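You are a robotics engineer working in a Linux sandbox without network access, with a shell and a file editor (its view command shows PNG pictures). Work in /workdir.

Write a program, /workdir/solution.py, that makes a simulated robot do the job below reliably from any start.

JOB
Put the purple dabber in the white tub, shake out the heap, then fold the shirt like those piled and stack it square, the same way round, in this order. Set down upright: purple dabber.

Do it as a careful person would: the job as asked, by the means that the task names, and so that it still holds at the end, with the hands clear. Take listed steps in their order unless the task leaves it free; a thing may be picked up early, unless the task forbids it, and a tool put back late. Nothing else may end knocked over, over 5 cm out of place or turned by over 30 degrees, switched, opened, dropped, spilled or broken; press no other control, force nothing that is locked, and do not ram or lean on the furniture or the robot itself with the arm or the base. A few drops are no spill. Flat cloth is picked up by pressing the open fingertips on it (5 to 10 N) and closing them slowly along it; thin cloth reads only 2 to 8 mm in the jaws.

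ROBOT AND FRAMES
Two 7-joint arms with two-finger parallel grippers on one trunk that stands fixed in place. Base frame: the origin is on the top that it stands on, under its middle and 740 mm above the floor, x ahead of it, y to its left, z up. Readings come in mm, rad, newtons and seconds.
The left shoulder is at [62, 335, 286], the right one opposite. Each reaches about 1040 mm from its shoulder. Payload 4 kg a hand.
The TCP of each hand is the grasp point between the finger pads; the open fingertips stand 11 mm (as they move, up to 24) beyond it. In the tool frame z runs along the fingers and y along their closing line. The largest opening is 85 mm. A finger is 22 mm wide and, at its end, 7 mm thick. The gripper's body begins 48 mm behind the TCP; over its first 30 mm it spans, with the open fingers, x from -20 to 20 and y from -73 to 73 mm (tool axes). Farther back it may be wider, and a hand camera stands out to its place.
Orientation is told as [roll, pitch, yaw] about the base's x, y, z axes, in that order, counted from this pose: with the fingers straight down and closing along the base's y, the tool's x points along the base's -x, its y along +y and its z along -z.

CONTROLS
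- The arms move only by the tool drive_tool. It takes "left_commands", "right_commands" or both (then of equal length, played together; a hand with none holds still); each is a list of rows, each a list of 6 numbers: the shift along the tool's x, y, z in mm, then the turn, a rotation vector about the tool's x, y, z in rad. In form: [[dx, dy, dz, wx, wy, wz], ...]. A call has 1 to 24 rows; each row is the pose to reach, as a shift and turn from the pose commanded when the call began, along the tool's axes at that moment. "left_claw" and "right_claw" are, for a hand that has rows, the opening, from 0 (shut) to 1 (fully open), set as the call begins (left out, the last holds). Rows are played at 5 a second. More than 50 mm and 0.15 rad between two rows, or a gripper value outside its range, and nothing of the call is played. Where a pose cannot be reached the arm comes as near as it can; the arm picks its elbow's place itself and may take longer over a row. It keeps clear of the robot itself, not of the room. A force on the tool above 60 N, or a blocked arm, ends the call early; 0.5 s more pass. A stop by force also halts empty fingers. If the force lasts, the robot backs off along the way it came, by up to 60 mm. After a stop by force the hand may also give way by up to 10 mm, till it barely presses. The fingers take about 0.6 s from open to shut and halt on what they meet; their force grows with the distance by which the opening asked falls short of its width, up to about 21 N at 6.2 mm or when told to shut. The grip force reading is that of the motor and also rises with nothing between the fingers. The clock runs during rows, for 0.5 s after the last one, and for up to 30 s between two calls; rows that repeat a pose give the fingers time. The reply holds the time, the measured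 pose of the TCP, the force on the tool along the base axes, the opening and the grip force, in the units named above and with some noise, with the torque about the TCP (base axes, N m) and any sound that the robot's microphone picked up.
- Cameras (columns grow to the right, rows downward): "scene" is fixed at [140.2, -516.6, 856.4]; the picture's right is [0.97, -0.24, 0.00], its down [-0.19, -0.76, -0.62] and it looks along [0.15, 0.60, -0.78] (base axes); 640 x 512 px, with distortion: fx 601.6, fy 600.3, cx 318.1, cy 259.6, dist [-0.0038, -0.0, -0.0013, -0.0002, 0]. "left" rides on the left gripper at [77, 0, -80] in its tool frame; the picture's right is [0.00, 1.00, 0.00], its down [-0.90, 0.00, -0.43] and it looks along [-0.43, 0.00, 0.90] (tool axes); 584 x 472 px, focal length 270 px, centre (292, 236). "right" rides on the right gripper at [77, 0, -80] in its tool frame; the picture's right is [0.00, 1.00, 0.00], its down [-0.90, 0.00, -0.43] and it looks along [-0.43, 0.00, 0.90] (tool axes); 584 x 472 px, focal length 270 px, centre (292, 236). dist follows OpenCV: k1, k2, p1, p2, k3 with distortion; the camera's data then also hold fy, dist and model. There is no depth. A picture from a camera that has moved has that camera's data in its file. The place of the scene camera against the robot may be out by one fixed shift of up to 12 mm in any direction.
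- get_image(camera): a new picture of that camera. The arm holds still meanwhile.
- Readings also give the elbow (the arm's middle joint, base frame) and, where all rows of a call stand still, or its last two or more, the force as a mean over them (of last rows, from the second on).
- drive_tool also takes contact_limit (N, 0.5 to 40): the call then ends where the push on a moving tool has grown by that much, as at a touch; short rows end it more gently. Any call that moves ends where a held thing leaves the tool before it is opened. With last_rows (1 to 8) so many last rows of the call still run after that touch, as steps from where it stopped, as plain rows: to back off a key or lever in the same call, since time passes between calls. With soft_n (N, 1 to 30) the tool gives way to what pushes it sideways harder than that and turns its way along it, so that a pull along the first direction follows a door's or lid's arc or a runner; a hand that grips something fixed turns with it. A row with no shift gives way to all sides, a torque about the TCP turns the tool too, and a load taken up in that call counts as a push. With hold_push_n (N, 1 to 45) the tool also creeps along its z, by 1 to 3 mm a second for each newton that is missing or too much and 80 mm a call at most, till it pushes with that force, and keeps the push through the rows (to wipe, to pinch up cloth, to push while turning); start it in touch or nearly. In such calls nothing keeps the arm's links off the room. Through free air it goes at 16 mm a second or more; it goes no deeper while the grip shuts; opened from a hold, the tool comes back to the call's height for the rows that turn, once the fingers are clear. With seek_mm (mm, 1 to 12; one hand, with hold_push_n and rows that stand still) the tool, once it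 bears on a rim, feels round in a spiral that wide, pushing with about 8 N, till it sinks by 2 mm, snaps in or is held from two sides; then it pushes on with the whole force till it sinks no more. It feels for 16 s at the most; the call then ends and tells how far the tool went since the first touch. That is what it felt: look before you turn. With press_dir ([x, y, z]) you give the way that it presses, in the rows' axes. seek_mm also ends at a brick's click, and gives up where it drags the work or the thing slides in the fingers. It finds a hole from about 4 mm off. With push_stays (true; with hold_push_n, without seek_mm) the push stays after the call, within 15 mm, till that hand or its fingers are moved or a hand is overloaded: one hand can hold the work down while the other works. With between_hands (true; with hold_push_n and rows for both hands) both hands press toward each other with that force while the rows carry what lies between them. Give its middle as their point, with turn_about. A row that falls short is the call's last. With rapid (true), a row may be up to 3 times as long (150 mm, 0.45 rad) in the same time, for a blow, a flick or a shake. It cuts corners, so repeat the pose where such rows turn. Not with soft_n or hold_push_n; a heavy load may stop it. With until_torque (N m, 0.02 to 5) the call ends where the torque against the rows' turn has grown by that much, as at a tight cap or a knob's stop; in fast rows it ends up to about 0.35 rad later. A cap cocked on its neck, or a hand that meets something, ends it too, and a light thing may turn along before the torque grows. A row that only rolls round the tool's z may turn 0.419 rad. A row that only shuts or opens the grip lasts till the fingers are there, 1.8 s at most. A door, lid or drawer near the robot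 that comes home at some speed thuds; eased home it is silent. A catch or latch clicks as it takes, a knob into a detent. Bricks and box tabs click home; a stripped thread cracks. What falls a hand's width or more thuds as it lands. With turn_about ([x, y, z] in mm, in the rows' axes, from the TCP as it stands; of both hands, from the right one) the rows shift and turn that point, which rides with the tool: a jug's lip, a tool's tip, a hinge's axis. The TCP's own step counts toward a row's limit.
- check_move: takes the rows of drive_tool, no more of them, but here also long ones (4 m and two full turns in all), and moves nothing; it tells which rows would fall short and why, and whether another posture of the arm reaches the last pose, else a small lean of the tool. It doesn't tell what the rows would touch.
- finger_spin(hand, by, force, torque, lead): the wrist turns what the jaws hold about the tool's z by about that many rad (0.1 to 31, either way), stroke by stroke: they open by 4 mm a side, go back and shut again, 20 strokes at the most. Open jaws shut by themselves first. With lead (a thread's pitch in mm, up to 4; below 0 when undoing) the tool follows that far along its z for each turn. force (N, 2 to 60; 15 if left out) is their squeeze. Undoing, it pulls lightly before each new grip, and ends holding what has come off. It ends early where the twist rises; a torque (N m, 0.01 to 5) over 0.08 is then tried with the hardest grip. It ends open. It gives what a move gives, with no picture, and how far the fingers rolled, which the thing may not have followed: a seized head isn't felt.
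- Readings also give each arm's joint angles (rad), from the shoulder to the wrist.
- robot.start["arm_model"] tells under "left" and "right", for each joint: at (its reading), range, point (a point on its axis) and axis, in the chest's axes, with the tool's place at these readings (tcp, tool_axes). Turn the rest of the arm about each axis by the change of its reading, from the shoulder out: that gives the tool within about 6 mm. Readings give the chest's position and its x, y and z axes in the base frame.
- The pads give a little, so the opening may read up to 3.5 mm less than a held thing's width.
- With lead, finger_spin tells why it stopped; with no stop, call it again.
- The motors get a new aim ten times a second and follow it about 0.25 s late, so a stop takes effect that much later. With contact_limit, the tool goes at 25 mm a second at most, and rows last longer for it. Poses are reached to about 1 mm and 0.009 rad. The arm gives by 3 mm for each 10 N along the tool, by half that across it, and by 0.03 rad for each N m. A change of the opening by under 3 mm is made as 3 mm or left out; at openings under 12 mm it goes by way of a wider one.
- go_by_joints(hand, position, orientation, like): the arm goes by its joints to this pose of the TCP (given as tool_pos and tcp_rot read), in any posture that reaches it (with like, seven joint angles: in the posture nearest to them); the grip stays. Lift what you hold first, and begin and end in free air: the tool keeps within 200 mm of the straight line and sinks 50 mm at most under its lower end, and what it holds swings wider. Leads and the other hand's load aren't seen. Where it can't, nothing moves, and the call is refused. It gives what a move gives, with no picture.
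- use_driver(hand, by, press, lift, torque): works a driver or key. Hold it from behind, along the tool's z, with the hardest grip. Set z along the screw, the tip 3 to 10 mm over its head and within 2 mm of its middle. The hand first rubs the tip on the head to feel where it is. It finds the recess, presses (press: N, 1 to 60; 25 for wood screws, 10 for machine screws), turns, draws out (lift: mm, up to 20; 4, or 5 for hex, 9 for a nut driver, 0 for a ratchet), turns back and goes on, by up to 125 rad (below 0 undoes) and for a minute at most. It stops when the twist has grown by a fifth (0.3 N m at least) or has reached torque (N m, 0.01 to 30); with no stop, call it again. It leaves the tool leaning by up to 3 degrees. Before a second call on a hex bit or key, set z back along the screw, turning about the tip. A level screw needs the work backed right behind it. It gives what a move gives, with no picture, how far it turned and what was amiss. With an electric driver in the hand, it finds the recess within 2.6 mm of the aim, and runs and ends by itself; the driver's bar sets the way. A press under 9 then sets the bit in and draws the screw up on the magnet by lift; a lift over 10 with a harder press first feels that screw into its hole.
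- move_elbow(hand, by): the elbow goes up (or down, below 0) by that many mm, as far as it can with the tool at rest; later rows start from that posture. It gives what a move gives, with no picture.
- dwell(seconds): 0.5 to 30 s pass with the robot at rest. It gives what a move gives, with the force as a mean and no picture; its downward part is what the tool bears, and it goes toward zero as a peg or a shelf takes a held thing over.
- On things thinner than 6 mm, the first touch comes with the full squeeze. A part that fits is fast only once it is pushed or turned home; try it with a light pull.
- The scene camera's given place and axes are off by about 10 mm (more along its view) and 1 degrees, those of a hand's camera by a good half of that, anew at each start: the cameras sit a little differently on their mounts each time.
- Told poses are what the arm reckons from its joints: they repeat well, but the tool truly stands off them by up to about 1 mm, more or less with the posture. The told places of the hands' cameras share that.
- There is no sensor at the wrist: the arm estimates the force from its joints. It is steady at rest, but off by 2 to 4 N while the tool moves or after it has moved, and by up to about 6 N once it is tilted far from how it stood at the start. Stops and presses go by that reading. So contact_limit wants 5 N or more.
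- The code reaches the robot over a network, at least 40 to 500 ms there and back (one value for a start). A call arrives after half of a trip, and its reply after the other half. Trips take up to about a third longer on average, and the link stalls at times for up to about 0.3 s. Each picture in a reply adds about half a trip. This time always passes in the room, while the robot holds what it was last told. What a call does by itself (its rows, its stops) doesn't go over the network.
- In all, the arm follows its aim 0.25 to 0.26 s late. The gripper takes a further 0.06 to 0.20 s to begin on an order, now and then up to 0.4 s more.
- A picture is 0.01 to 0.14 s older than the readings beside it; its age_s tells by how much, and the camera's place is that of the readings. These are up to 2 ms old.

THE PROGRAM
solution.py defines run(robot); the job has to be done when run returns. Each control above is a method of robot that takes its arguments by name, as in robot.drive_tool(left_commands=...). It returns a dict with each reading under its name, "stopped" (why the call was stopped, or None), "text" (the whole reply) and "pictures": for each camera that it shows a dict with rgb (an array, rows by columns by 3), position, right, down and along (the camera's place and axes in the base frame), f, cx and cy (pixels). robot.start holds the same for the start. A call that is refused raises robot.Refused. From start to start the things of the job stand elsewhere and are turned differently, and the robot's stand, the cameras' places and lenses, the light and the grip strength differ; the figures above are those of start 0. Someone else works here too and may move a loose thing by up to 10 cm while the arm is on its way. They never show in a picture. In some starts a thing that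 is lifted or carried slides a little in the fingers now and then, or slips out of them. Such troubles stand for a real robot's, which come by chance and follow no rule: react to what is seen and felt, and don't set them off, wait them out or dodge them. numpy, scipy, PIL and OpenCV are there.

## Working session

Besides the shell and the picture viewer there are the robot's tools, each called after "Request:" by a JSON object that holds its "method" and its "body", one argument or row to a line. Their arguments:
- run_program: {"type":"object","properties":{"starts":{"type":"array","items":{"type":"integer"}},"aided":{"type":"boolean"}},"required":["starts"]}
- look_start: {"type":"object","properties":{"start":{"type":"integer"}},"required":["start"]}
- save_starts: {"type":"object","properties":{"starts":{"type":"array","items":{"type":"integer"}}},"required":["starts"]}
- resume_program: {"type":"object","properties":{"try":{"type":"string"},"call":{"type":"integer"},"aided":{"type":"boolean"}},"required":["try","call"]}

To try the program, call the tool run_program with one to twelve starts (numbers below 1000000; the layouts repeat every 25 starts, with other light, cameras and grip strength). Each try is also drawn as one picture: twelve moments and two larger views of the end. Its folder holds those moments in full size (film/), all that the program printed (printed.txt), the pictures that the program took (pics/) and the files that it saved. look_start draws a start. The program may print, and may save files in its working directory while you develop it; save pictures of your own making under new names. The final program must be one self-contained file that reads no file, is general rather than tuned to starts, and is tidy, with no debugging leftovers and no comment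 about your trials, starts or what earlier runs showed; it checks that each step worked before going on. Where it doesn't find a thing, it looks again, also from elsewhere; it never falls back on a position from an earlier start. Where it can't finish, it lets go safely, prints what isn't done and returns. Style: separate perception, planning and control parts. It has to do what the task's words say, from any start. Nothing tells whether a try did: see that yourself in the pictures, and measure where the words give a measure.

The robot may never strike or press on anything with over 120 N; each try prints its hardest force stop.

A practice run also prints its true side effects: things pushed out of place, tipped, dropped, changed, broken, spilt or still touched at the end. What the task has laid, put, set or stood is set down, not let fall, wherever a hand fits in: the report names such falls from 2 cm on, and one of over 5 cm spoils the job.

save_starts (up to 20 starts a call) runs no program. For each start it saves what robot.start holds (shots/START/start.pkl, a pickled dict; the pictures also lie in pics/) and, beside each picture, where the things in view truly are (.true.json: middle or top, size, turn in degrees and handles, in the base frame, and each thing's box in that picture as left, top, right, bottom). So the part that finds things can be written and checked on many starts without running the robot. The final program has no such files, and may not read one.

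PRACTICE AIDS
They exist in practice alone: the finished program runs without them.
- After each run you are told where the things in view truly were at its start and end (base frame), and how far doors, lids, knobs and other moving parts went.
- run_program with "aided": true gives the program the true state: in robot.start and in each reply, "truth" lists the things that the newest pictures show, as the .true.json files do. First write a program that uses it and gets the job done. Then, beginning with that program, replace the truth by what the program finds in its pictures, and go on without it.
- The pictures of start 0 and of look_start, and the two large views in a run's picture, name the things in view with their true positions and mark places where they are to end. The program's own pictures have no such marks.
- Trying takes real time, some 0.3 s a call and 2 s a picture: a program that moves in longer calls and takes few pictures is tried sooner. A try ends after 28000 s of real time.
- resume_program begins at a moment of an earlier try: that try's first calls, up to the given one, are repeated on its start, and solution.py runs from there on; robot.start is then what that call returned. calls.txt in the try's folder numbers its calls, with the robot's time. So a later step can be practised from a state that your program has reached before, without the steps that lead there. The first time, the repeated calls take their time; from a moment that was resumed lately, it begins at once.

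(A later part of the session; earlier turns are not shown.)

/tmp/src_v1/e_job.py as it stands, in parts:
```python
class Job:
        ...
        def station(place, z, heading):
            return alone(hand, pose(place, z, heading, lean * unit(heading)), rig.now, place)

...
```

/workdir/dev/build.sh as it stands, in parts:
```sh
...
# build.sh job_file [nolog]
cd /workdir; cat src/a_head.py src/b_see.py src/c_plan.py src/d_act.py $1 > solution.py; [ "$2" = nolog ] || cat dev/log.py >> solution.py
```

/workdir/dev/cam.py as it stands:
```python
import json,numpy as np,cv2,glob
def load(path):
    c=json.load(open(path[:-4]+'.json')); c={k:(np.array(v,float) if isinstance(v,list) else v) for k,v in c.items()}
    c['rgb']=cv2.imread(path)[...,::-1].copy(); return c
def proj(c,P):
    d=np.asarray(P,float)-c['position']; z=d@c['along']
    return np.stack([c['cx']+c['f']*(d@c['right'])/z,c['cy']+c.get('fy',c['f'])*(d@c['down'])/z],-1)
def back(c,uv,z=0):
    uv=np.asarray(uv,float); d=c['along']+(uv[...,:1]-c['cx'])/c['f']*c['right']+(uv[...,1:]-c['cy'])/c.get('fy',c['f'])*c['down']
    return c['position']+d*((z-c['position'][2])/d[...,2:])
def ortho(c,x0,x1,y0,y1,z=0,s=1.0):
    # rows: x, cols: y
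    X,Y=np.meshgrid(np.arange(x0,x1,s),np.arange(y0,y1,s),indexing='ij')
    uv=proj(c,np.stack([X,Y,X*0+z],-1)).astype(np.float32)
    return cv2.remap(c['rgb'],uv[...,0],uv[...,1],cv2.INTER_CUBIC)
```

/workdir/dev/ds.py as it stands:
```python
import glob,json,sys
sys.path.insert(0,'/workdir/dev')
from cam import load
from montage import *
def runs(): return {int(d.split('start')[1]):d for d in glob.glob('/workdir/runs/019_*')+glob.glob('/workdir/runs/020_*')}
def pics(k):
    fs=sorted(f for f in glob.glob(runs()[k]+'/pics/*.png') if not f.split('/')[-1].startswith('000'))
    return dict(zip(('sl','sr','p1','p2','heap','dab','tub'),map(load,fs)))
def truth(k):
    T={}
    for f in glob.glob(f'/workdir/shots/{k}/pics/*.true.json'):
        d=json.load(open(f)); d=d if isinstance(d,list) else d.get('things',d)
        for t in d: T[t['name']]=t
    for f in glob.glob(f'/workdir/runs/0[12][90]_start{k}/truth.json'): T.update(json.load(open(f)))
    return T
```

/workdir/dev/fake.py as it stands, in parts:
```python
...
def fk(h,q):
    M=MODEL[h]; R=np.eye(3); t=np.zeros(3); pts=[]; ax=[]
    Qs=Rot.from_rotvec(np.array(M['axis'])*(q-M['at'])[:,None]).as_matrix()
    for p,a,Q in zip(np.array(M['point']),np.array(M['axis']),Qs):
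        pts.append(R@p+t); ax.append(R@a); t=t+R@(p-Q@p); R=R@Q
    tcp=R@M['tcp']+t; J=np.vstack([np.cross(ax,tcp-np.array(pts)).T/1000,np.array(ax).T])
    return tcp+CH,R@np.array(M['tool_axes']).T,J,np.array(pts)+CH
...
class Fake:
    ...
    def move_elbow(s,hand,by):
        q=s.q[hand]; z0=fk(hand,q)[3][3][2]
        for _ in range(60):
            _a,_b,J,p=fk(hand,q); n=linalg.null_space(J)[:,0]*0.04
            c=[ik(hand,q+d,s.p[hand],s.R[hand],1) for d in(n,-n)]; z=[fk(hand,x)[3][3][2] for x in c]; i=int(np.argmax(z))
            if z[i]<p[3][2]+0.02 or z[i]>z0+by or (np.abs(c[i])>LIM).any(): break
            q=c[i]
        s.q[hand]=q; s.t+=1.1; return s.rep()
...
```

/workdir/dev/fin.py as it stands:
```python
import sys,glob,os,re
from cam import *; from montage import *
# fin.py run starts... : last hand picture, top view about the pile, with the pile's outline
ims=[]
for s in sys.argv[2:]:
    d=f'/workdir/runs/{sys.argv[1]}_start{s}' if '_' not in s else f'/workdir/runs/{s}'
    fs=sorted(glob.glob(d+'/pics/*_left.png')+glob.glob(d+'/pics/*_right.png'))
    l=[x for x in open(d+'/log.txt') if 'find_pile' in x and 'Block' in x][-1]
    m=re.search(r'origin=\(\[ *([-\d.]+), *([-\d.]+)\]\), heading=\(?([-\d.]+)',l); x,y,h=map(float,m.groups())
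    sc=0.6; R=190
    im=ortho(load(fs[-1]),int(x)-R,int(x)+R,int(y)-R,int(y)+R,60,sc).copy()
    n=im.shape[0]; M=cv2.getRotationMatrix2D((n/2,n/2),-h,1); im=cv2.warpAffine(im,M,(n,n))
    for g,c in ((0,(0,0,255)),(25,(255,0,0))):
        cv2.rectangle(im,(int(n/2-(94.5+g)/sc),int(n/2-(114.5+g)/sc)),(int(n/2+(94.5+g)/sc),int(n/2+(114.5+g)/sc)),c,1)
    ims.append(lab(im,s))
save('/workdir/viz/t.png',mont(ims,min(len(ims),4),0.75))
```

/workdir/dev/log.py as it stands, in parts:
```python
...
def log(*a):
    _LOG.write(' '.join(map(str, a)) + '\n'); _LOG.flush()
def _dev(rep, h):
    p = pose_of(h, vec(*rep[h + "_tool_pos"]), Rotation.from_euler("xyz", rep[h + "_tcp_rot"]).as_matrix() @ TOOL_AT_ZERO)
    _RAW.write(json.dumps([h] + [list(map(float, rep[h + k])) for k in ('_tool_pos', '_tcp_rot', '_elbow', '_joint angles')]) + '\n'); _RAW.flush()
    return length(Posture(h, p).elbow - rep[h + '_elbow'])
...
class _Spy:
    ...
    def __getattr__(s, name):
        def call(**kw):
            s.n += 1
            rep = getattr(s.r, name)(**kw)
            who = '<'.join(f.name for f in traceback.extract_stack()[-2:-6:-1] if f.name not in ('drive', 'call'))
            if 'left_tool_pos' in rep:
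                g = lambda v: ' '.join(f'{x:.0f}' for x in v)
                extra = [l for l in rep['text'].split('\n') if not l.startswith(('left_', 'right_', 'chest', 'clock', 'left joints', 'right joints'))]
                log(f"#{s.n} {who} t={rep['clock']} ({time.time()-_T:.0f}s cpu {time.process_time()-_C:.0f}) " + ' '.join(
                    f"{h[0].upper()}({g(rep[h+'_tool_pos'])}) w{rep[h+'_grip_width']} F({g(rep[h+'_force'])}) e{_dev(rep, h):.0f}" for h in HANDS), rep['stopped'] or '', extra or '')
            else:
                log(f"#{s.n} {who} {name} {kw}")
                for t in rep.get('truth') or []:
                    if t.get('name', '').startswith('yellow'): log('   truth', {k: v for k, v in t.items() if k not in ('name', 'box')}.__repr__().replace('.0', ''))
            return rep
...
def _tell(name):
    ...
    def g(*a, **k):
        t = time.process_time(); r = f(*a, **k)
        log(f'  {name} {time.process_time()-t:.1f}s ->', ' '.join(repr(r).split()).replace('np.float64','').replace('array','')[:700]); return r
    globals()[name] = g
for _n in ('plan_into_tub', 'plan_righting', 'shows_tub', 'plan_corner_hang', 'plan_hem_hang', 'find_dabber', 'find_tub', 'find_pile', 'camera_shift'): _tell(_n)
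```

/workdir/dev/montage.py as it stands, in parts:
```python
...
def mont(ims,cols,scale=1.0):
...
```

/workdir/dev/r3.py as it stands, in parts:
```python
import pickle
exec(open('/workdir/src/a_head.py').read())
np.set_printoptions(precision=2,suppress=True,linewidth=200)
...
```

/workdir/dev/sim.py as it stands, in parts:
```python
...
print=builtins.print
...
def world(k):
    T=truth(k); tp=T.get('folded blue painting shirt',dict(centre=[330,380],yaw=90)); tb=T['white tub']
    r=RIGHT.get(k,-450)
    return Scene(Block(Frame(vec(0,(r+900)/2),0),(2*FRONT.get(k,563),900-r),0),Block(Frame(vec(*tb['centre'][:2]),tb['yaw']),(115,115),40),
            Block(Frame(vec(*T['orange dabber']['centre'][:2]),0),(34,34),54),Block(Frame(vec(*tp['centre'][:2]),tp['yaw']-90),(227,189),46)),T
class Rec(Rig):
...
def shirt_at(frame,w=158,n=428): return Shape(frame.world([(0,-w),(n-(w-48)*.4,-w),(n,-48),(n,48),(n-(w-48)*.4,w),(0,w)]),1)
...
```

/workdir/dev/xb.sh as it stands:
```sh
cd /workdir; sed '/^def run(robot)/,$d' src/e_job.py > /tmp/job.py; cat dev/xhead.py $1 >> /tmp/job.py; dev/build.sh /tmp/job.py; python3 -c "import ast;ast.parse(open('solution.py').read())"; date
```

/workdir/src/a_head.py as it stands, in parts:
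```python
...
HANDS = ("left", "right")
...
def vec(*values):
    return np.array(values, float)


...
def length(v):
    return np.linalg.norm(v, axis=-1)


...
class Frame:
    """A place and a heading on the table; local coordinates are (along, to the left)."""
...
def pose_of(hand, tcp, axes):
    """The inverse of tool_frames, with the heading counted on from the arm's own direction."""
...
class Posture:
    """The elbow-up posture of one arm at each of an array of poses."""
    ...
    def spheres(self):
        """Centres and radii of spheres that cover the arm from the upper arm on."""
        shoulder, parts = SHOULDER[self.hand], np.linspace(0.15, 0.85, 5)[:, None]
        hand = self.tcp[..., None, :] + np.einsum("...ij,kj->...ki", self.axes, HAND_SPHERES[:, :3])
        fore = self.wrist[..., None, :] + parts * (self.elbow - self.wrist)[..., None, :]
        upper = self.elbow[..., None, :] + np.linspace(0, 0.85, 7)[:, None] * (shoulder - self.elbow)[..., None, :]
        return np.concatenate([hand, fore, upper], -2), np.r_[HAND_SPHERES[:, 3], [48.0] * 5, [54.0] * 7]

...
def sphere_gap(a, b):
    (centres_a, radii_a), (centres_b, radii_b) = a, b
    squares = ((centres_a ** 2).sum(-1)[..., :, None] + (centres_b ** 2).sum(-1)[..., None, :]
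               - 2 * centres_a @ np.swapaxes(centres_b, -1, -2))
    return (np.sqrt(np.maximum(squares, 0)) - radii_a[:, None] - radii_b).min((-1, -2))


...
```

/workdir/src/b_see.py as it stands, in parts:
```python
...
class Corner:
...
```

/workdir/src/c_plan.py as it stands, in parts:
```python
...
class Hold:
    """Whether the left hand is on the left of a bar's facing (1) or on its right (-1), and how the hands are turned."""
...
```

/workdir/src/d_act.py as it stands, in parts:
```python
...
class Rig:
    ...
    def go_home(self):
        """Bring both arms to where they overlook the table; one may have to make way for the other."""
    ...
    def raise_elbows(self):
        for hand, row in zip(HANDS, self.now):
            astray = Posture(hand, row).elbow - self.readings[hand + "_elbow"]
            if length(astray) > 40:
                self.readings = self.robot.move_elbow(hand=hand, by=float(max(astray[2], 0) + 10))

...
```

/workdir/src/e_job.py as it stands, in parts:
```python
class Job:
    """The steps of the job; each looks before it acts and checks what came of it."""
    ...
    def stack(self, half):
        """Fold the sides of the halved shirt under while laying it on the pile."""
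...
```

```bash
cd /workdir; cat > dev/k4.py <<'E'
import sys; args=sys.argv[1:]; sys.argv=sys.argv[:1]
exec(open('/workdir/dev/sim.py').read())
import fake
k=int(args[0]); scene,T=world(k); bot=Fake(); job=Job(bot); job.scene=scene; rig=job.rig=Rec(bot,scene); rig.go_home()
job.see_shirt=lambda *a:0; job.shirt=shirt_at(Frame(vec(0,0),0))
note=bot.note
def n2():
    bot.stats={}; note(); st=bot.stats['']
    if bot.w['left']<4:
        P=np.array([pose_of(h,bot.p[h],bot.R[h]) for h in HANDS]); Po=[Posture(h,p) for h,p in zip(HANDS,P)]
        print(P[0],P[1],'plane gap %.0f'%sphere_gap(*[p.spheres() for p in Po]),'real %.0f %s'%(128-st['gap'][0],st['gap'][1]),'dev',*[(fake.fk(h,bot.q[h])[3][3]-p.elbow) for h,p in zip(HANDS,Po)],np.degrees(bot.q['left']))
bot.note=n2
job.stack(Frame(vec(float(args[1]),float(args[2])),float(args[3])))
E
OMP_NUM_THREADS=1 python3 dev/k4.py 16 290 90 -75 | tr -d '.' | tr -s ' ' | awk 'NR%2==0'
```

```text
[377 94 25 104 -1 8] [419 -59 25 105 1 -4] plane gap 32 real 186 hh dev [10 16 -1] [ 4 -5 -0] [ 28 33 -4 121 -11 21 -126]
[337 83 68 104 -0 8] [378 -70 68 105 1 -4] plane gap 32 real 186 hh dev [ 9 12 -0] [ 3 -4 0] [ 33 25 -4 124 -11 27 -130]
[296 72 112 103 1 8] [337 -81 112 105 0 -4] plane gap 31 real 186 hh dev [ 8 9 -0] [ 3 -4 0] [ 38 17 -3 124 -10 34 -136]
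[255 61 155 102 2 8] [296 -92 155 105 0 -4] plane gap 31 real 185 hh dev [ 8 7 -0] [ 3 -4 -0] [ 42 10 -5 123 -10 42 -142]
[214 51 198 99 4 9] [ 255 -103 198 105 -0 -4] plane gap 32 real 186 hh dev [ 7 5 -0] [ 4 -4 -0] [ 46 4 -7 121 -10 51 -146]
[201 47 255 99 4 9] [ 242 -107 255 105 -0 -4] plane gap 32 real 186 hh dev [4 3 0] [ 3 -3 -0] [ 47 -1 -8 114 -10 62 -149]
[216 51 325 101 3 8] [ 257 -103 325 106 -1 -4] plane gap 32 real 186 hh dev [2 2 0] [ 4 -4 -0] [ 46 -3 -6 102 -9 76 -151]
[240 77 360 96 3 8] [264 -78 360 99 -1 -5] plane gap 31 real 186 hh dev [3 3 0] [ 4 -3 -0] [ 43 -4 -3 97 -8 83 -141]
[273 125 360 85 3 7] [265 -33 360 87 -1 -5] plane gap 33 real 189 hh dev [5 6 0] [ 5 -4 -0] [ 39 -5 4 97 -7 85 -120]
[306 169 360 74 2 7] [265 17 360 75 -2 -6] plane gap 31 real 189 hh dev [ 5 9 -0] [ 9 -5 -0] [ 36 -4 10 97 -6 87 -99]
[338 209 360 62 2 6] [267 69 360 63 -2 -8] plane gap 31 real 191 hh dev [ 3 8 -0] [11 -6 -0] [ 32 -2 16 95 -6 88 -78]
[370 248 361 50 2 6] [270 124 360 51 -2 -9] plane gap 32 real 193 hh dev [0 2 0] [12 -5 -0] [ 28 1 21 92 -6 89 -58]
[398 282 361 38 2 5] [275 183 361 39 -3 -12] plane gap 31 real 192 hh dev [-0 -7 0] [10 -4 -0] [ 24 5 24 88 -7 90 -39]
[420 311 361 28 2 4] [282 236 361 28 -4 -14] plane gap 33 real 170 fh dev [ 1 -16 -0] [ 6 -3 -0] [ 20 8 26 85 -7 90 -23]
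[438 335 361 19 1 4] [290 282 361 19 -5 -17] plane gap 35 real 147 fh dev [ 2 -21 -1] [ 3 -1 0] [ 17 10 26 82 -8 91 -10]
[454 358 361 10 1 4] [299 329 361 10 -6 -21] plane gap 39 real 129 fh dev [ 4 -26 -1] [ 1 -0 0] [13 12 26 79 -9 92 3]
[468 380 361 1 1 4] [311 376 361 1 -7 -26] plane gap 36 real 117 fh dev [ 6 -29 -1] [-1 0 0] [ 9 15 26 76 -10 92 15]
[476 405 348 -3 1 3] [317 414 348 -3 -8 -30] plane gap 35 real 113 ff dev [ 9 -31 -2] [-1 0 0] [ 6 16 26 77 -10 90 23]
[477 433 321 -3 0 3] [318 441 321 -3 -8 -32] plane gap 38 real 120 fh dev [ 12 -34 -2] [-1 0 0] [ 3 17 27 80 -10 86 27]
[479 458 296 -3 -0 2] [320 466 296 -3 -8 -34] plane gap 38 real 122 uh dev [ 15 -37 -3] [-1 0 0] [ 0 19 27 83 -11 81 31]
[480 481 271 -3 -1 2] [321 490 271 -3 -8 -36] plane gap 35 real 121 uh dev [ 18 -40 -3] [-0 -0 0] [ -2 21 28 85 -12 77 34]
[481 511 246 -3 -1 2] [323 520 246 -3 -9 -39] plane gap 35 real 119 uh dev [ 23 -43 -4] [ 0 -0 0] [ -6 23 28 86 -13 73 39]
[483 541 221 -3 -1 1] [324 550 221 -3 -9 -43] plane gap 32 real 119 uh dev [ 27 -46 -5] [ 1 -0 0] [-10 26 28 87 -15 70 43]
[481 511 204 -3 -1 1] [323 520 204 -3 -8 -37] plane gap 33 real 121 uf dev [ 24 -47 -5] [ 0 -0 0] [ -6 25 28 91 -14 67 40]
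[480 483 184 -3 0 -0] [321 491 184 -4 -7 -32] plane gap 33 real 143 uh dev [ 1 -3 0] [-1 0 0] [-17 24 4 95 -2 61 25]
[478 456 161 -3 1 -4] [320 465 161 -4 -7 -28] plane gap 33 real 142 uh dev [ 1 -4 0] [-2 1 0] [-11 25 5 99 2 56 17]
[477 432 138 -3 2 -8] [318 440 138 -4 -7 -28] plane gap 33 real 147 uh dev [ 1 -9 -0] [-1 0 0] [ -3 26 6 103 7 52 7]
[476 407 114 -3 3 -13] [317 415 114 -4 -7 -30] plane gap 32 real 156 uh dev [ 0 -15 -0] [ 2 -1 0] [ 6 29 8 105 12 49 -3]
[475 382 91 -3 3 -18] [316 390 91 -4 -7 -32] plane gap 31 real 169 uh dev [ -3 -23 -1] [10 -4 -0] [ 14 32 11 106 16 48 -13]
[473 344 64 -3 3 -23] [314 352 64 -5 -7 -35] plane gap 31 real 183 hh dev [ -8 -32 -2] [ 30 -13 -2] [ 24 38 13 105 19 48 -24]
```

```bash
cd /workdir; python3 - <<'E'
import glob,re
for f in sorted(glob.glob('runs/026_*/log.txt')):
    L=[l for l in open(f) if l.startswith('#') and ' t=' in l]; out=[]
    for a,b in zip(L,L[1:]):
        if b.split()[1].startswith('raise_elbows'):
            ea,eb=[list(map(int,re.findall(r' e(\d+)',x))) for x in (a,b)]
            k=max((0,1),key=lambda i:(abs(ea[i]-eb[i]),ea[i])); out.append(f'{ea[k]}>{eb[k]}')
    print(f.split('/')[1],*out)
E
```

```text
026_start0 73>47 138>51 83>83
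026_start1
026_start10 97>53 124>57 73>54 276>87 185>61 140>92 164>50 97>53 112>46
026_start13 76>53 146>144 135>62 72>53 73>47 238>238 87>60 62>61 276>89 92>62 95>57 122>49 128>49 79>77 79>43
026_start14
026_start2 87>52 137>116 106>52 85>58 257>62 103>56 159>59 178>55
026_start20 151>59 96>56 76>60 108>64 85>52 89>61 73>45 77>50 100>64 73>49 81>35 76>28 117>63
026_start22 78>46 72>52 87>58 109>63 85>50 91>59 105>60 84>59 104>54 75>58 83>57
026_start3 95>56 89>55 83>64 90>60 138>55 23>24 80>57 169>49
026_start4 269>70 142>53 91>61 133>42 255>59 112>43 100>48 161>57 89>38 86>57 94>52 102>52 80>35 107>45 105>36 84>34
026_start5 73>57 87>52 189>189 189>100 84>59 150>128 105>64 71>48 71>55 260>58
026_start7 79>55
```

```bash
cd /workdir; python3 - <<'E'
def sub(path, old, new, count=1):
    s=open(path).read(); assert s.count(old)>=1, (path, old); open(path,'w').write(s.replace(old,new,count))
A,B,C,D,J=['/workdir/src/'+n for n in ('a_head.py','b_see.py','c_plan.py','d_act.py','e_job.py')]
sub(A,'''        """Centres and radii of spheres that cover the arm from the upper arm on."""''','''        """Centres and radii of spheres that cover the arm from the upper arm on; they grow toward the elbow, which strays."""''')
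sub(A,'[48.0] * 5, [54.0] * 7]','np.linspace(52, 75, 5), np.linspace(80, 54, 7)]')
sub(D,'if length(astray) > 40:','if length(astray) > 65:')
s=open('/workdir/dev/fake.py').read()
s=s.replace("z[i]<p[3][2]+0.02","z[i]<p[3][2]+0.9")
open('/workdir/dev/fake.py','w').write(s)
sub('/workdir/dev/log.py',"'plan_corner_hang', 'plan_hem_hang',","'plan_corner_hang', 'plan_hem_hang', 'plan_half_fold',")
sub('/workdir/dev/log.py',"replace('array','')[:700]); return r","replace('array','')[:700] if not isinstance(r, Hang) else f'{r.cost:.1f} {r.hold} {r.place} {r.station.tolist()!r:.0}'); return r")
sub('/workdir/dev/log.py',"""e{_dev(rep, h):.0f}" for h""","""e{_dev(rep, h):.0f}" for h""")
E
dev/build.sh src/e_job.py; python3 -m pyflakes solution.py 2>/dev/null | head; OMP_NUM_THREADS=1 python3 dev/sim.py 5 & OMP_NUM_THREADS=1 python3 dev/sim.py 16; wait
```

```text
5 (230,-10,0) (100,30,0) (330,-110,90) t=180 sw=3 cpu=27 | | lean st:42 | REAL h1:Rj7=17 h2:Rj7=12 st:Lj4=1
16 (230,30,0) (100,50,0) (290,90,-75) t=184 sw=4 cpu=31 | | lean st:44 | REAL h1:Rj7=3 h2:Lj4=0 h2:Rj7=12 half:Lj7=41 st:gapfh=46
```

Request:
{"method": "run_program", "body": {
  "starts": [5,16,7,2,13,1],
  "aided": true
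}}

```text
start 5: the program ran to its end; ended at 234 s after 99 calls; force stops 0; side effects: none; picture: runs/030_start5/film.png
truly, at the start (base frame, mm): purple dabber middle [441.0, 229.0, 25.0], turned 95.0 degrees; dabber tub top [449.0, -309.0, 4.0], turned 114.0 degrees; yellow painting shirt middle [204.0, -189.0, 32.0], its own corners (two of the hem, then the upper outer ends) [[228.0, -147.0, 1.0], [215.0, -211.0, 1.0], [207.0, -278.0, 1.0], [174.0, -123.0, 1.0]], the middle of its top edge [204.0, -231.0, 34.0], 19% lying open; white tub middle [449.0, -309.0, 20.0], turned 114.0 degrees; orange dabber middle [408.0, -293.0, 29.0], turned 114.0 degrees
truly, at the end (base frame, mm): purple dabber middle [462.0, -315.0, 29.0], turned 87.0 degrees; dabber tub top [449.0, -309.0, 4.0], turned 114.0 degrees; yellow painting shirt middle [330.0, 383.0, 60.0], its own corners (two of the hem, then the upper outer ends) [[238.0, 352.0, 47.0], [248.0, 397.0, 47.0], [324.0, 343.0, 49.0], [296.0, 391.0, 67.0]], the middle of its top edge [214.0, 393.0, 49.0], 28% lying open; orange dabber middle [408.0, -293.0, 29.0], turned 114.0 degrees; folded blue painting shirt middle [319.0, 386.0, 35.0], turned 89.0 degrees; white tub middle [449.0, -309.0, 20.0], turned 114.0 degrees; folded red painting shirt middle [312.0, 387.0, 14.0], turned 88.0 degrees; shirt tray middle [316.0, 385.0, 7.0], turned 88.0 degrees

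start 16: the program ran to its end; ended at 282 s after 102 calls; force stops 0; side effects: none; picture: runs/030_start16/film.png
truly, at the start (base frame, mm): purple dabber middle [442.0, 209.0, 25.0], turned 50.0 degrees; dabber tub top [479.0, -259.0, 4.0], turned 93.0 degrees; yellow painting shirt middle [218.0, -165.0, 32.0], its own corners (two of the hem, then the upper outer ends) [[215.0, -116.0, 1.0], [239.0, -177.0, 1.0], [267.0, -238.0, 1.0], [157.0, -125.0, 1.0]], the middle of its top edge [241.0, -200.0, 34.0], 19% lying open; orange dabber middle [447.0, -230.0, 29.0], turned 93.0 degrees; white tub middle [479.0, -259.0, 20.0], turned 93.0 degrees
truly, at the end (base frame, mm): purple dabber middle [492.0, -271.0, 29.0], turned 24.0 degrees; dabber tub top [479.0, -259.0, 4.0], turned 93.0 degrees; yellow painting shirt middle [389.0, 426.0, 59.0], its own corners (two of the hem, then the upper outer ends) [[294.0, 396.0, 48.0], [302.0, 445.0, 47.0], [368.0, 393.0, 46.0], [368.0, 457.0, 55.0]], the middle of its top edge [277.0, 435.0, 49.0], 28% lying open; orange dabber middle [447.0, -230.0, 29.0], turned 93.0 degrees; folded blue painting shirt middle [382.0, 431.0, 35.0], turned 87.0 degrees; white tub middle [479.0, -259.0, 20.0], turned 93.0 degrees; shirt tray middle [379.0, 429.0, 7.0], turned 87.0 degrees

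start 7: the program ran to its end; ended at 307 s after 108 calls; force stops 0; side effects: none; picture: runs/030_start7/film.png
truly, at the start (base frame, mm): purple dabber middle [359.0, 256.0, 25.0], turned 73.0 degrees; dabber tub top [396.0, -224.0, 4.0], turned 78.0 degrees; yellow painting shirt middle [165.0, -172.0, 32.0], its own corners (two of the hem, then the upper outer ends) [[169.0, -123.0, 1.0], [184.0, -187.0, 1.0], [204.0, -251.0, 1.0], [110.0, -123.0, 1.0]], the middle of its top edge [183.0, -209.0, 34.0], 19% lying open; white tub middle [396.0, -224.0, 20.0], turned 78.0 degrees; orange dabber middle [373.0, -187.0, 29.0], turned 78.0 degrees
truly, at the end (base frame, mm): purple dabber middle [405.0, -235.0, 29.0], turned 45.0 degrees; dabber tub top [396.0, -224.0, 4.0], turned 78.0 degrees; yellow painting shirt middle [297.0, 475.0, 62.0], its own corners (two of the hem, then the upper outer ends) [[220.0, 455.0, 57.0], [241.0, 472.0, 47.0], [282.0, 454.0, 46.0], [258.0, 473.0, 59.0]], the middle of its top edge [178.0, 500.0, 47.0], 29% lying open; orange dabber middle [373.0, -187.0, 29.0], turned 78.0 degrees; white tub middle [396.0, -224.0, 20.0], turned 78.0 degrees; folded blue painting shirt middle [283.0, 477.0, 35.0], turned 82.0 degrees

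start 2: the program ran to its end; ended at 250 s after 101 calls; force stops 0; side effects: none; picture: runs/030_start2/film.png
truly, at the start (base frame, mm): purple dabber middle [435.0, 203.0, 25.0], turned 84.0 degrees; dabber tub top [386.0, -290.0, 4.0], turned 96.0 degrees; yellow painting shirt middle [204.0, -195.0, 32.0], its own corners (two of the hem, then the upper outer ends) [[222.0, -150.0, 1.0], [217.0, -215.0, 1.0], [217.0, -282.0, 1.0], [166.0, -132.0, 1.0]], the middle of its top edge [209.0, -236.0, 34.0], 19% lying open; white tub middle [386.0, -290.0, 20.0], turned 96.0 degrees; orange dabber middle [352.0, -263.0, 29.0], turned 96.0 degrees
truly, at the end (base frame, mm): purple dabber middle [398.0, -300.0, 29.0], turned 59.0 degrees; dabber tub top [386.0, -290.0, 4.0], turned 96.0 degrees; yellow painting shirt middle [332.0, 409.0, 59.0], its own corners (two of the hem, then the upper outer ends) [[241.0, 340.0, 47.0], [247.0, 389.0, 47.0], [336.0, 373.0, 47.0], [306.0, 419.0, 65.0]], the middle of its top edge [218.0, 396.0, 53.0], 27% lying open; orange dabber middle [352.0, -263.0, 29.0], turned 96.0 degrees; folded blue painting shirt middle [321.0, 409.0, 35.0], turned 103.0 degrees; white tub middle [386.0, -290.0, 20.0], turned 96.0 degrees; folded red painting shirt middle [314.0, 401.0, 14.0], turned 102.0 degrees; shirt tray middle [319.0, 407.0, 7.0], turned 103.0 degrees

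start 13: the program ran to its end; ended at 254 s after 103 calls; force stops 0; side effects: none; picture: runs/030_start13/film.png
truly, at the start (base frame, mm): purple dabber middle [451.0, 278.0, 25.0], turned 86.0 degrees; dabber tub top [445.0, -89.0, 4.0], turned 74.0 degrees; yellow painting shirt middle [220.0, -171.0, 32.0], its own corners (two of the hem, then the upper outer ends) [[231.0, -124.0, 1.0], [237.0, -189.0, 1.0], [248.0, -255.0, 1.0], [173.0, -116.0, 1.0]], the middle of its top edge [233.0, -211.0, 34.0], 19% lying open; white tub middle [445.0, -89.0, 20.0], turned 74.0 degrees; orange dabber middle [424.0, -50.0, 29.0], turned 74.0 degrees; folded blue painting shirt middle [334.0, 460.0, 35.0], turned 79.0 degrees; folded red painting shirt middle [328.0, 466.0, 14.0], turned 78.0 degrees; shirt tray middle [330.0, 459.0, 7.0], turned 79.0 degrees
truly, at the end (base frame, mm): purple dabber middle [454.0, -106.0, 29.0], turned 58.0 degrees; dabber tub top [445.0, -90.0, 4.0], turned 75.0 degrees; yellow painting shirt middle [367.0, 458.0, 55.0], its own corners (two of the hem, then the upper outer ends) [[382.0, 521.0, 57.0], [434.0, 415.0, 45.0], [333.0, 437.0, 47.0], [311.0, 481.0, 64.0]], the middle of its top edge [223.0, 474.0, 47.0], 33% lying open; folded blue painting shirt middle [334.0, 460.0, 35.0], turned 79.0 degrees; folded red painting shirt middle [328.0, 466.0, 14.0], turned 78.0 degrees
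Not done: shaking out, folding and stacking the shirt; checking that the dabber still stands in the tub (the shirt lies where the hands cannot pinch it).

start 1: the program ran to its end; ended at 232 s after 99 calls; force stops 0; side effects: none; picture: runs/030_start1/film.png
truly, at the start (base frame, mm): purple dabber middle [442.0, 99.0, 25.0], turned 70.0 degrees; dabber tub top [460.0, -304.0, 4.0], turned 111.0 degrees; yellow painting shirt middle [232.0, -318.0, 32.0], its own corners (two of the hem, then the upper outer ends) [[254.0, -274.0, 1.0], [244.0, -339.0, 1.0], [238.0, -405.0, 1.0], [199.0, -252.0, 1.0]], the middle of its top edge [234.0, -359.0, 34.0], 19% lying open; orange dabber middle [420.0, -286.0, 29.0], turned 111.0 degrees; white tub middle [460.0, -304.0, 20.0], turned 111.0 degrees
truly, at the end (base frame, mm): purple dabber middle [474.0, -310.0, 29.0], turned 62.0 degrees; dabber tub top [460.0, -304.0, 4.0], turned 111.0 degrees; yellow painting shirt middle [398.0, 304.0, 59.0], its own corners (two of the hem, then the upper outer ends) [[295.0, 269.0, 47.0], [322.0, 317.0, 47.0], [402.0, 289.0, 47.0], [370.0, 319.0, 68.0]], the middle of its top edge [283.0, 314.0, 48.0], 28% lying open; folded blue painting shirt middle [372.0, 306.0, 35.0], turned 90.0 degrees; orange dabber middle [420.0, -286.0, 29.0], turned 111.0 degrees; folded red painting shirt middle [366.0, 306.0, 14.0], turned 89.0 degrees; white tub middle [460.0, -304.0, 20.0], turned 111.0 degrees; shirt tray middle [369.0, 304.0, 7.0], turned 89.0 degrees
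```

```bash
cd /workdir; cat > dev/sm.sh <<'E'
# summary of the logs of one run
for d in /workdir/runs/$1_start*; do echo "== $(basename $d)"; grep -a '^  plan_\(corner\|hem\|half\|right\)\|^trouble\|^packet\|^frame\|^   sides\|^   ends\|^hem\|out of reach\|Error\|left the tool\|force' $d/log.txt | grep -av 'dabber\|set_down' | sed 's/np.float64//g; s/array//g; s/Corner(place=(\(\[[^]]*\]\))[^C]*angle=([0-9.]*))/\1/g; s/\([0-9]\)\.[0-9]\{3,\}/\1/g; s/Frame(origin=//; s/Hold(side=//; s/heading=//; s/\.\([], ]\)/\1/g' | tr -s ' ' | cut -c1-${2:-200}; done
E
bash dev/sm.sh 030; cd dev; python3 fin.py 030 5 16 7 2 13 1
```

```text
== 030_start1
hem [[ 124, -302], [ 219, -422]] 56 roof None area 27461
 plan_corner_hang 1.8s -> 5.5 1, turns=([-182, -232])) ([150, -90]), (15.0)) 
hem [[188, 65], [ 272, -221]] 4 roof None area 81652
 plan_hem_hang 5.0s -> 20.8 -1, turns=([-225, -135])) ([80, 30]), -10) 
frame ([72, 37]), (-11)) area 135152 cut False roof [295 -17]
 sides [-129 -152 -155 -154 -157 -156 -158 -160 -162 -177 -207 -207 -198 -139 -69] [144 153 153 154 157 157 158 156 157 175 203 197 174 97 42]
 ends [ 0 1 1 -0 -1 -1 0 -0 -0 0 0 1 -1] [420 424 432 426 421 420 419 423 427 427 415 409 403]
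 plan_half_fold 15.8s -> 5.2 -1, turns=([-180, -180])) ([ 330, -110]), 90) 
frame ([ 333, -123]), (91)) area 73655 cut False roof [ 83 -15]
 sides [-163 -180 -195 -196 -205 -193 -135 -64] [163 158 195 217 209 183 134 41]
 ends [ 1 1 0 -0 1 1 -1 -2 -1 -1 -1 -1 2] [204 209 221 217 212 210 211 214 216 216 204 199 198]
frame ([488, 306]), 180) area 40766 cut False roof [74 -9]
 sides [-90 -94 -97 -99 -96 -90 -82] [101 101 97 97 96 96 94]
 ends [ 3 -23 -20 -17 -14 -11 -9 -9 -8 -8 -8 -8 -8] [166 197 209 209 204 201 201 204 209 214 205 201 195]
packet_error -0
== 030_start13
hem [[ 110, -179], [ 235, -275]] 55 roof None area 27927
 plan_corner_hang 1.0s -> 9.2 1, turns=([-182, -57])) ([190, 250]), (-60.0)) 
hem [[359, 259], [ 94, 114]] 3 roof None area 83398
 plan_hem_hang 5.6s -> 55.2 -1, turns=([-45, 45])) ([110, 250]), -30) 
frame ([102, 246]), (-28)) area 134452 cut False roof [292 -18]
 sides [-153 -160 -157 -157 -160 -158 -158 -157 -160 -197 -232 -215 -173 -93] [135 155 158 159 158 159 157 158 156 174 190 189 175 85]
 ends [-2 -3 -1 -1 -1 1 0 0 1 2 2 4 6] [402 420 418 414 412 412 414 419 427 419 409 403 396]
 plan_half_fold 13.3s -> 14.6 -1, turns=([-180, 0])) ([290, 20]), 90) 
frame ([301, -1]), (91)) area 74432 cut False roof [102 -6]
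 sides [-146 -152 -181 -199 -198 -187 -137 -78] [167 168 179 195 201 198 159 68]
 ends [ 5 0 -1 -1 -2 -1 -1 -0 -2 1 0 -1 1] [212 221 228 235 227 223 222 222 224 230 230 216 211]
frame ([445, 435]), 169) area 46421 cut False roof [107 -8]
 sides [-108 -105 -98 -99 -100 -97 -92 -82] [93 92 91 91 94 92 92 88]
 ends [-19 -33 -36 -32 -28 -24 -20 -17 -11 -6 -0 1 1] [210 223 235 231 226 223 223 225 229 238 233 227 218]
packet_error 10
trouble the shirt does not lie neatly on the pile
hem [[198, 375], [439, 327]] 18 roof [346 461] area 58185
== 030_start16
hem [[ 120, -203], [ 265, -262]] 54 roof None area 28630
 plan_corner_hang 2.2s -> 2.6 1, turns=([-184, -42])) ([180, 100]), (-15.0)) 
hem [[301, 224], [213, -49]] 5 roof None area 88104
 plan_hem_hang 6.0s -> 5.2 -1, turns=([-225, -135])) ([110, 50]), 0) 
frame ([104, 33]), (2)) area 137272 cut False roof [289 -19]
 sides [-148 -155 -158 -161 -159 -162 -161 -162 -190 -200 -197 -195 -178 -128 -65] [142 152 158 159 161 162 163 161 167 186 190 191 182 103 39]
 ends [-3 -2 -1 -1 -1 -0 -1 -0 1 2 1 2 1] [415 423 431 424 418 417 418 422 425 425 416 409 403]
 plan_half_fold 13.8s -> 7.6 -1, turns=([-180, 0])) ([300, 90]), -75) 
#68 raise_elbows<follow<carry<fold_in_half t=181.4 (1368s cpu 28) L(433 139 38) w3.2 F(1 1 -2) e125 R(160 65 38) w3.6 F(1 -4 -2) e76 ['left hand out of reach, approached as far as the arm can: row 1']
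#74 raise_elbows<follow<travel<look t=205.9 (1426s cpu 28) L(425 313 238) w85.2 F(1 1 -1) e127 R(280 57 194) w85.2 F(0 -3 0) e46 ['left hand out of reach, approached as far as the arm can: row 1']
#76 raise_elbows<follow<travel<look t=209.1 (1429s cpu 28) L(417 488 313) w85.2 F(-0 1 0) e201 R(400 50 224) w85.2 F(-0 -1 -2) e48 ['left hand out of reach, approached as far as the arm can: row 1']
frame ([294, 110]), (-74)) area 75248 cut False roof [ 87 -15]
 sides [-162 -163 -200 -204 -198 -187 -138 -64] [168 163 193 205 201 190 149 51]
 ends [-0 1 0 -1 -1 -1 -0 -1 0 -0 1 -0 0] [209 215 225 225 219 218 217 218 221 223 211 206 205]
frame ([497, 424]), 177) area 41418 cut False roof [ 88 -17]
 sides [-66 -76 -85 -92 -96 -97 -96 -80] [ 97 101 102 101 103 100 102 56]
 ends [82 31 -4 -6 -4 -4 -4 -4 -3 -3 -5 -8 -7] [215 220 224 227 220 216 216 216 216 222 217 210 205]
packet_error -8
== 030_start2
hem [[ 97, -186], [ 203, -298]] 55 roof None area 27728
 plan_corner_hang 2.2s -> 2.9 1, turns=([-182, -52])) ([180, 80]), (-15.0)) 
hem [[300, 199], [221, -79]] 5 roof None area 76435
 plan_hem_hang 4.3s -> 4.3 -1, turns=([-225, -135])) ([110, 30]), 0) 
frame ([99, 38]), (-3)) area 135391 cut False roof [296 -17]
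 sides [-120 -157 -157 -157 -158 -157 -159 -159 -161 -174 -180 -188 -186 -141 -72] [154 158 157 158 158 157 158 160 160 187 197 200 175 100 46]
 ends [ 4 4 3 1 1 0 -0 -0 -0 -1 -0 -0 1] [421 426 436 431 423 420 421 424 426 431 416 409 402]
 plan_half_fold 22.1s -> 5.8 -1, turns=([-180, 0])) ([300, 90]), -75) 
#70 raise_elbows<follow<carry<fold_in_half t=184.2 (1447s cpu 34) L(430 137 38) w3.6 F(-0 0 0) e122 R(164 65 36) w3.6 F(1 -2 1) e111 ['left hand out of reach, approached as far as the arm can: row 1']
frame ([300, 114]), (-75)) area 74483 cut False roof [ 86 -22]
 sides [-167 -169 -184 -194 -205 -198 -143 -72] [159 156 185 199 202 186 151 42]
 ends [ 1 -0 -0 0 -0 1 -0 -1 0 -0 -1 0 -0] [209 217 224 218 214 214 215 218 223 217 209 208 207]
frame ([432, 439]), 194) area 39534 cut False roof [ 84 -25]
 sides [-77 -82 -86 -90 -92 -92 -91 -72] [93 92 96 96 96 96 97 46]
 ends [80 2 -5 -3 -2 -2 -1 0 1 2 2 1 2] [208 217 227 222 219 216 216 216 222 222 211 211 209]
packet_error -9
== 030_start5
hem [[ 100, -168], [ 188, -298]] 56 roof None area 27715
 plan_corner_hang 2.8s -> 3.8 1, turns=([-182, -45])) ([170, 60]), (-15.0)) 
hem [[292, 191], [213, -92]] 5 roof None area 77942
 plan_hem_hang 4.1s -> 4.9 -1, turns=([-225, -135])) ([100, 30]), 0) 
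frame ([86, 26]), (-0)) area 133275 cut False roof [293 -20]
 sides [-123 -158 -157 -156 -158 -157 -160 -159 -166 -181 -185 -192 -179 -125 -70] [150 157 157 157 157 160 158 158 156 176 185 185 174 99 33]
 ends [-1 -0 -0 -0 0 -0 -1 -1 1 -0 -0 0 0] [416 425 429 421 418 417 418 420 430 420 413 408 401]
 plan_half_fold 12.0s -> 6.1 -1, turns=([-180, -180])) ([ 330, -110]), 90) 
frame ([ 335, -133]), (90)) area 73989 cut False roof [ 93 -17]
 sides [-161 -162 -191 -196 -203 -192 -142 -80] [162 160 187 201 206 181 111 53]
 ends [-0 -0 0 1 -0 -1 -0 -1 -2 0 -1 0 -0] [214 220 230 225 220 217 216 219 220 227 215 207 200]
frame ([429, 384]), 179) area 41034 cut False roof [ 94 -15]
 sides [-84 -89 -91 -91 -90 -90 -88 -83] [93 97 99 99 99 97 99 66]
 ends [28 -3 -7 -7 -2 0 1 2 2 2 4 1 0] [212 222 231 225 220 218 217 219 220 228 220 216 210]
packet_error -8
== 030_start7
hem [[ 61, -194], [ 194, -272]] 56 roof None area 27857
 plan_corner_hang 2.8s -> 8.1 1, turns=([-182, -44])) ([160, 70]), (0.0)) 
hem [[248, 222], [242, -75]] 5 roof None area 81541
 plan_hem_hang 4.2s -> 17.3 -1, turns=([-45, 45])) ([310, 310]), -90) 
frame ([312, 331]), (-90)) area 136813 cut False roof [294 -16]
 sides [-134 -157 -158 -160 -162 -162 -163 -161 -161 -190 -187 -193 -187 -136 -58] [134 158 158 161 160 161 162 161 179 190 201 196 176 107 51]
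 ends [ 3 2 1 0 -0 -2 -2 -1 -0 0 1 3 7] [415 422 429 430 425 422 419 419 424 430 422 410 404]
 plan_half_fold 12.1s -> 11.5 -1, turns=([-180, 0])) ([290, -70]), 90) 
#77 raise_elbows<follow<carry<fold_in_half t=221.7 (1545s cpu 25) L(149 -79 38) w3.2 F(2 -1 0) e55 R(431 -82 38) w4.0 F(-1 0 -2) e93 ['right hand out of reach, approached as far as the arm can: row 1'
frame ([288, -95]), (90)) area 75228 cut False roof [ 95 -14]
 sides [-159 -163 -187 -194 -200 -196 -150 -81] [163 163 179 199 206 192 142 62]
 ends [ 0 1 0 -3 -2 1 -3 -1 -1 -1 -1 0 0] [215 222 231 227 222 221 220 223 227 232 220 213 206]
frame ([399, 463]), 172) area 41482 cut False roof [101 -10]
 sides [-73 -86 -83 -88 -91 -86 -78 -67] [ 94 97 100 102 106 105 104 85]
 ends [ 99 12 -4 -3 -4 -9 -11 -7 -5 -2 -2 2 4] [146 207 229 228 222 221 221 223 226 233 228 221 216]
packet_error -7
```

View /workdir/runs/030_start5/film.png

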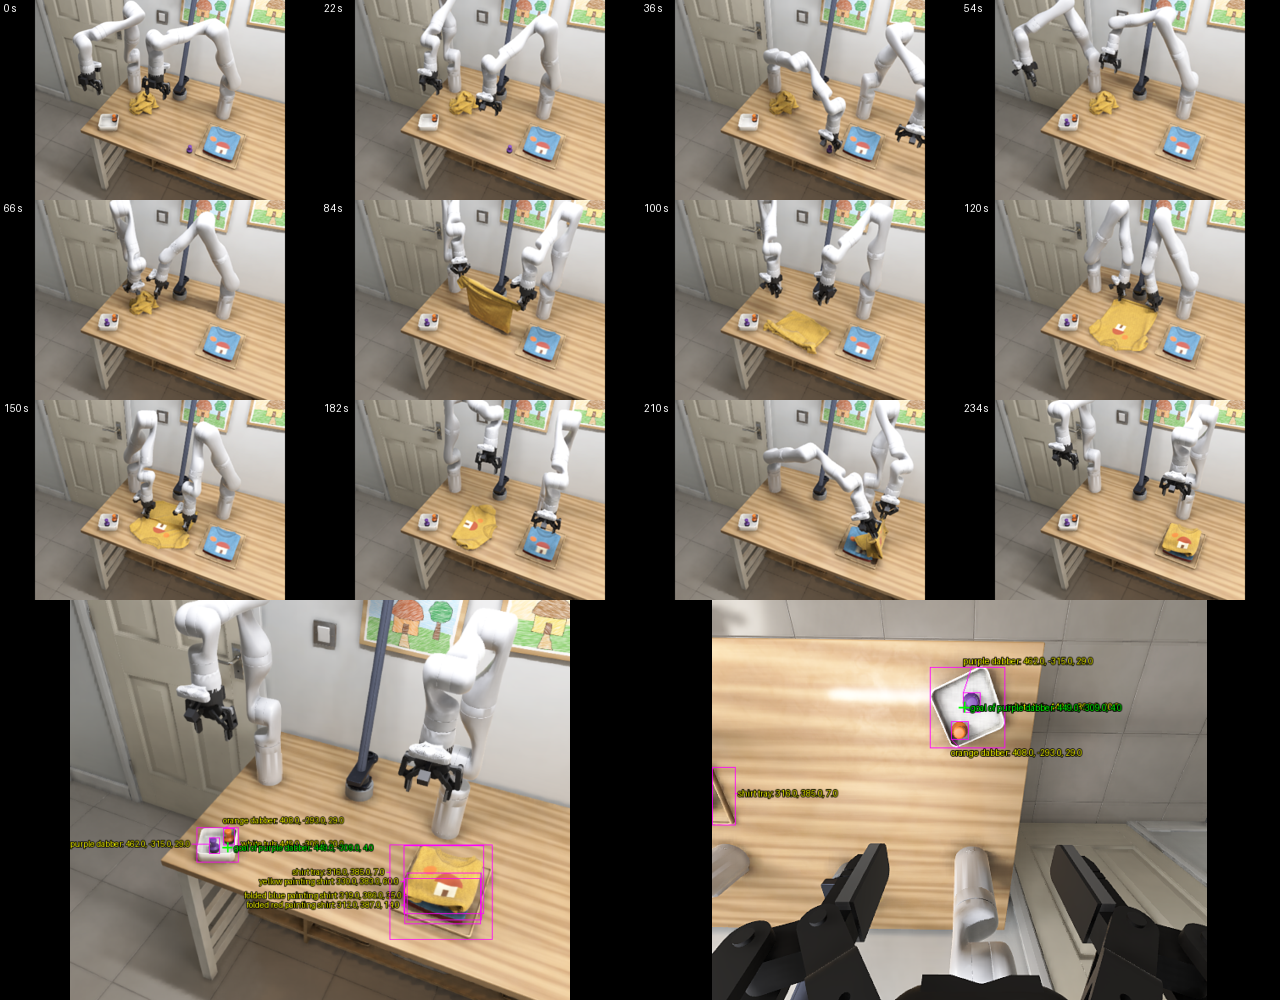

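View /workdir/viz/t.png

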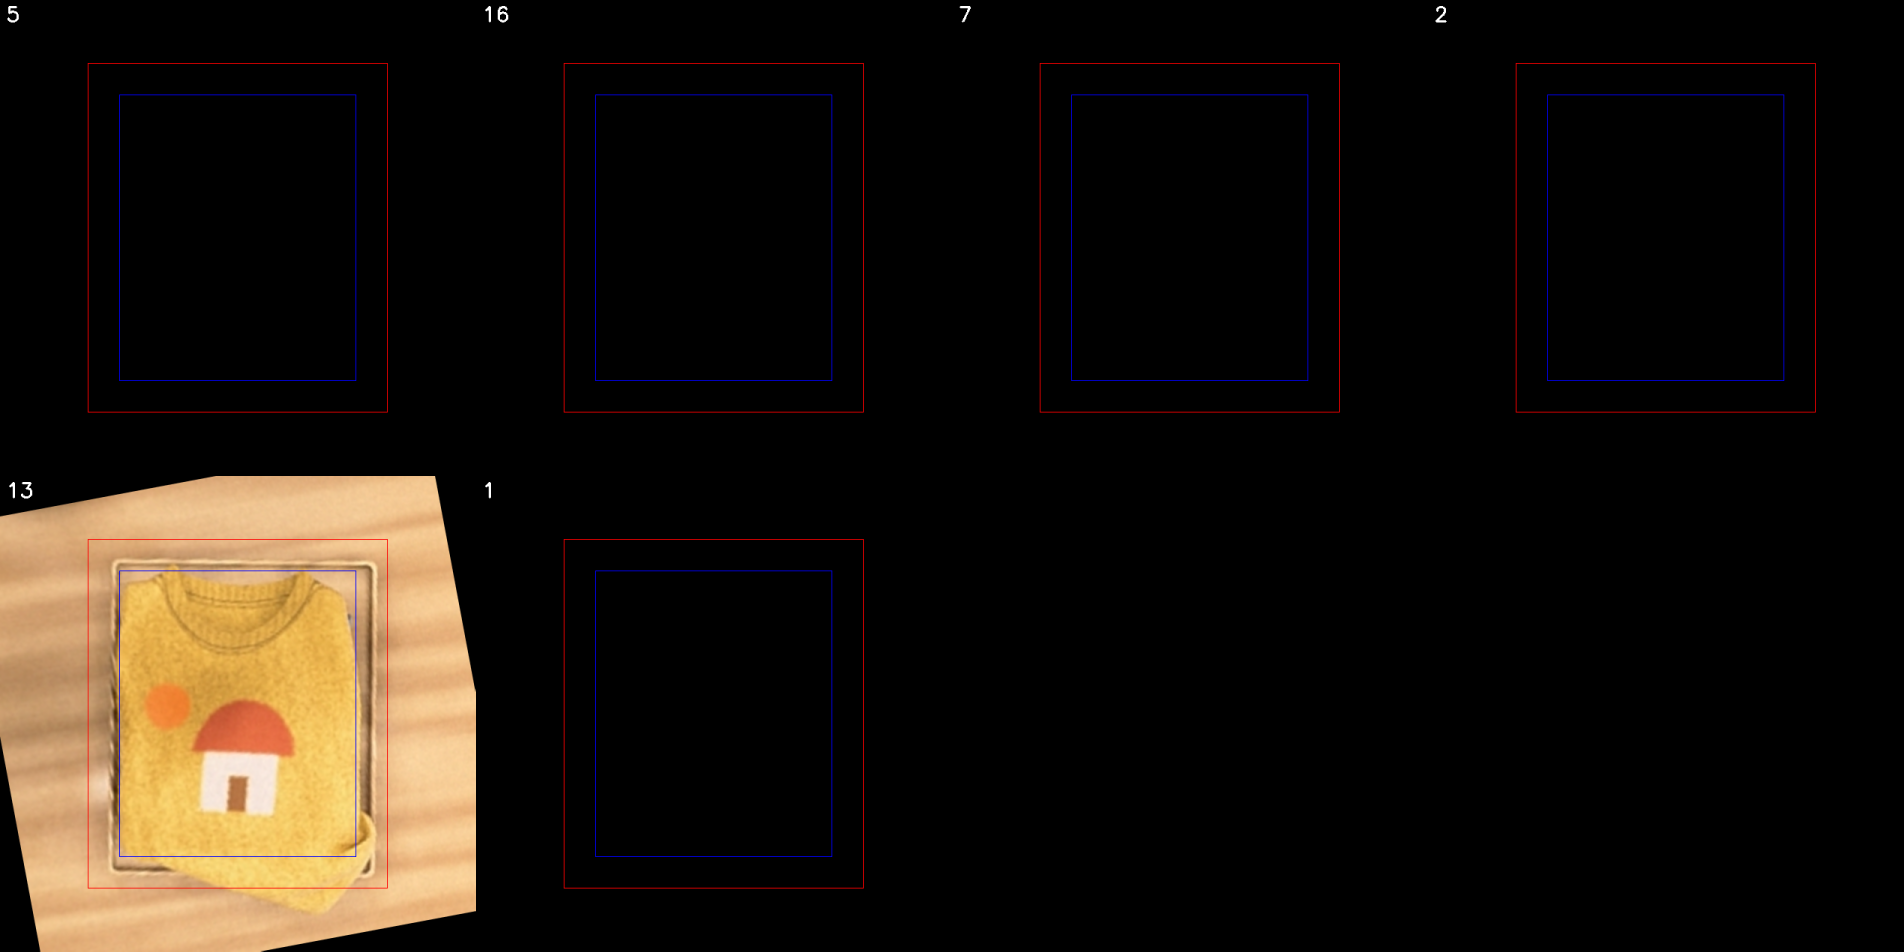

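```bash
cd /workdir/dev; cat cam.py | head -40; python3 - <<'E'
s=open('fin.py').read()
s=s.replace("    sc=0.6; R=190\n","    sc=0.6; R=190\n    import json\n    def off(f):\n        c=json.load(open(f[:-3]+'json')); return np.hypot(c['position'][0]-x,c['position'][1]-y)\n    fs=[f for f in fs[-3:] if off(f)<330] or fs\n")
s=s.replace("mont(ims,min(len(ims),4),0.75)","mont(ims,min(len(ims),4),0.6)")
open('fin.py','w').write(s)
E
ls ../runs/030_start5/pics | tail -5; cat ../runs/030_start5/pics/$(ls ../runs/030_start5/pics | grep json | tail -1) | head -c 600; python3 fin.py 030 5 16 7 2 13 1
```

```text
import json,numpy as np,cv2,glob
def load(path):
    c=json.load(open(path[:-4]+'.json')); c={k:(np.array(v,float) if isinstance(v,list) else v) for k,v in c.items()}
    c['rgb']=cv2.imread(path)[...,::-1].copy(); return c
def proj(c,P):
    d=np.asarray(P,float)-c['position']; z=d@c['along']
    return np.stack([c['cx']+c['f']*(d@c['right'])/z,c['cy']+c.get('fy',c['f'])*(d@c['down'])/z],-1)
def back(c,uv,z=0):
    uv=np.asarray(uv,float); d=c['along']+(uv[...,:1]-c['cx'])/c['f']*c['right']+(uv[...,1:]-c['cy'])/c.get('fy',c['f'])*c['down']
    return c['position']+d*((z-c['position'][2])/d[...,2:])
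def ortho(c,x0,x1,y0,y1,z=0,s=1.0):
    # rows: x, cols: y
    X,Y=np.meshgrid(np.arange(x0,x1,s),np.arange(y0,y1,s),indexing='ij')
    uv=proj(c,np.stack([X,Y,X*0+z],-1)).astype(np.float32)
    return cv2.remap(c['rgb'],uv[...,0],uv[...,1],cv2.INTER_CUBIC)
100_right.png
120_left.json
120_left.png
123_right.json
123_right.png
{"position": [445.6, -308.5, 319.0], "right": [0.0022, -1.0, -0.004], "down": [-0.9659, -0.0032, 0.259], "along": [-0.259, 0.0034, -0.9659], "f": 269.7, "cx": 292.0, "cy": 236.0, "age_s": 0.073}
```

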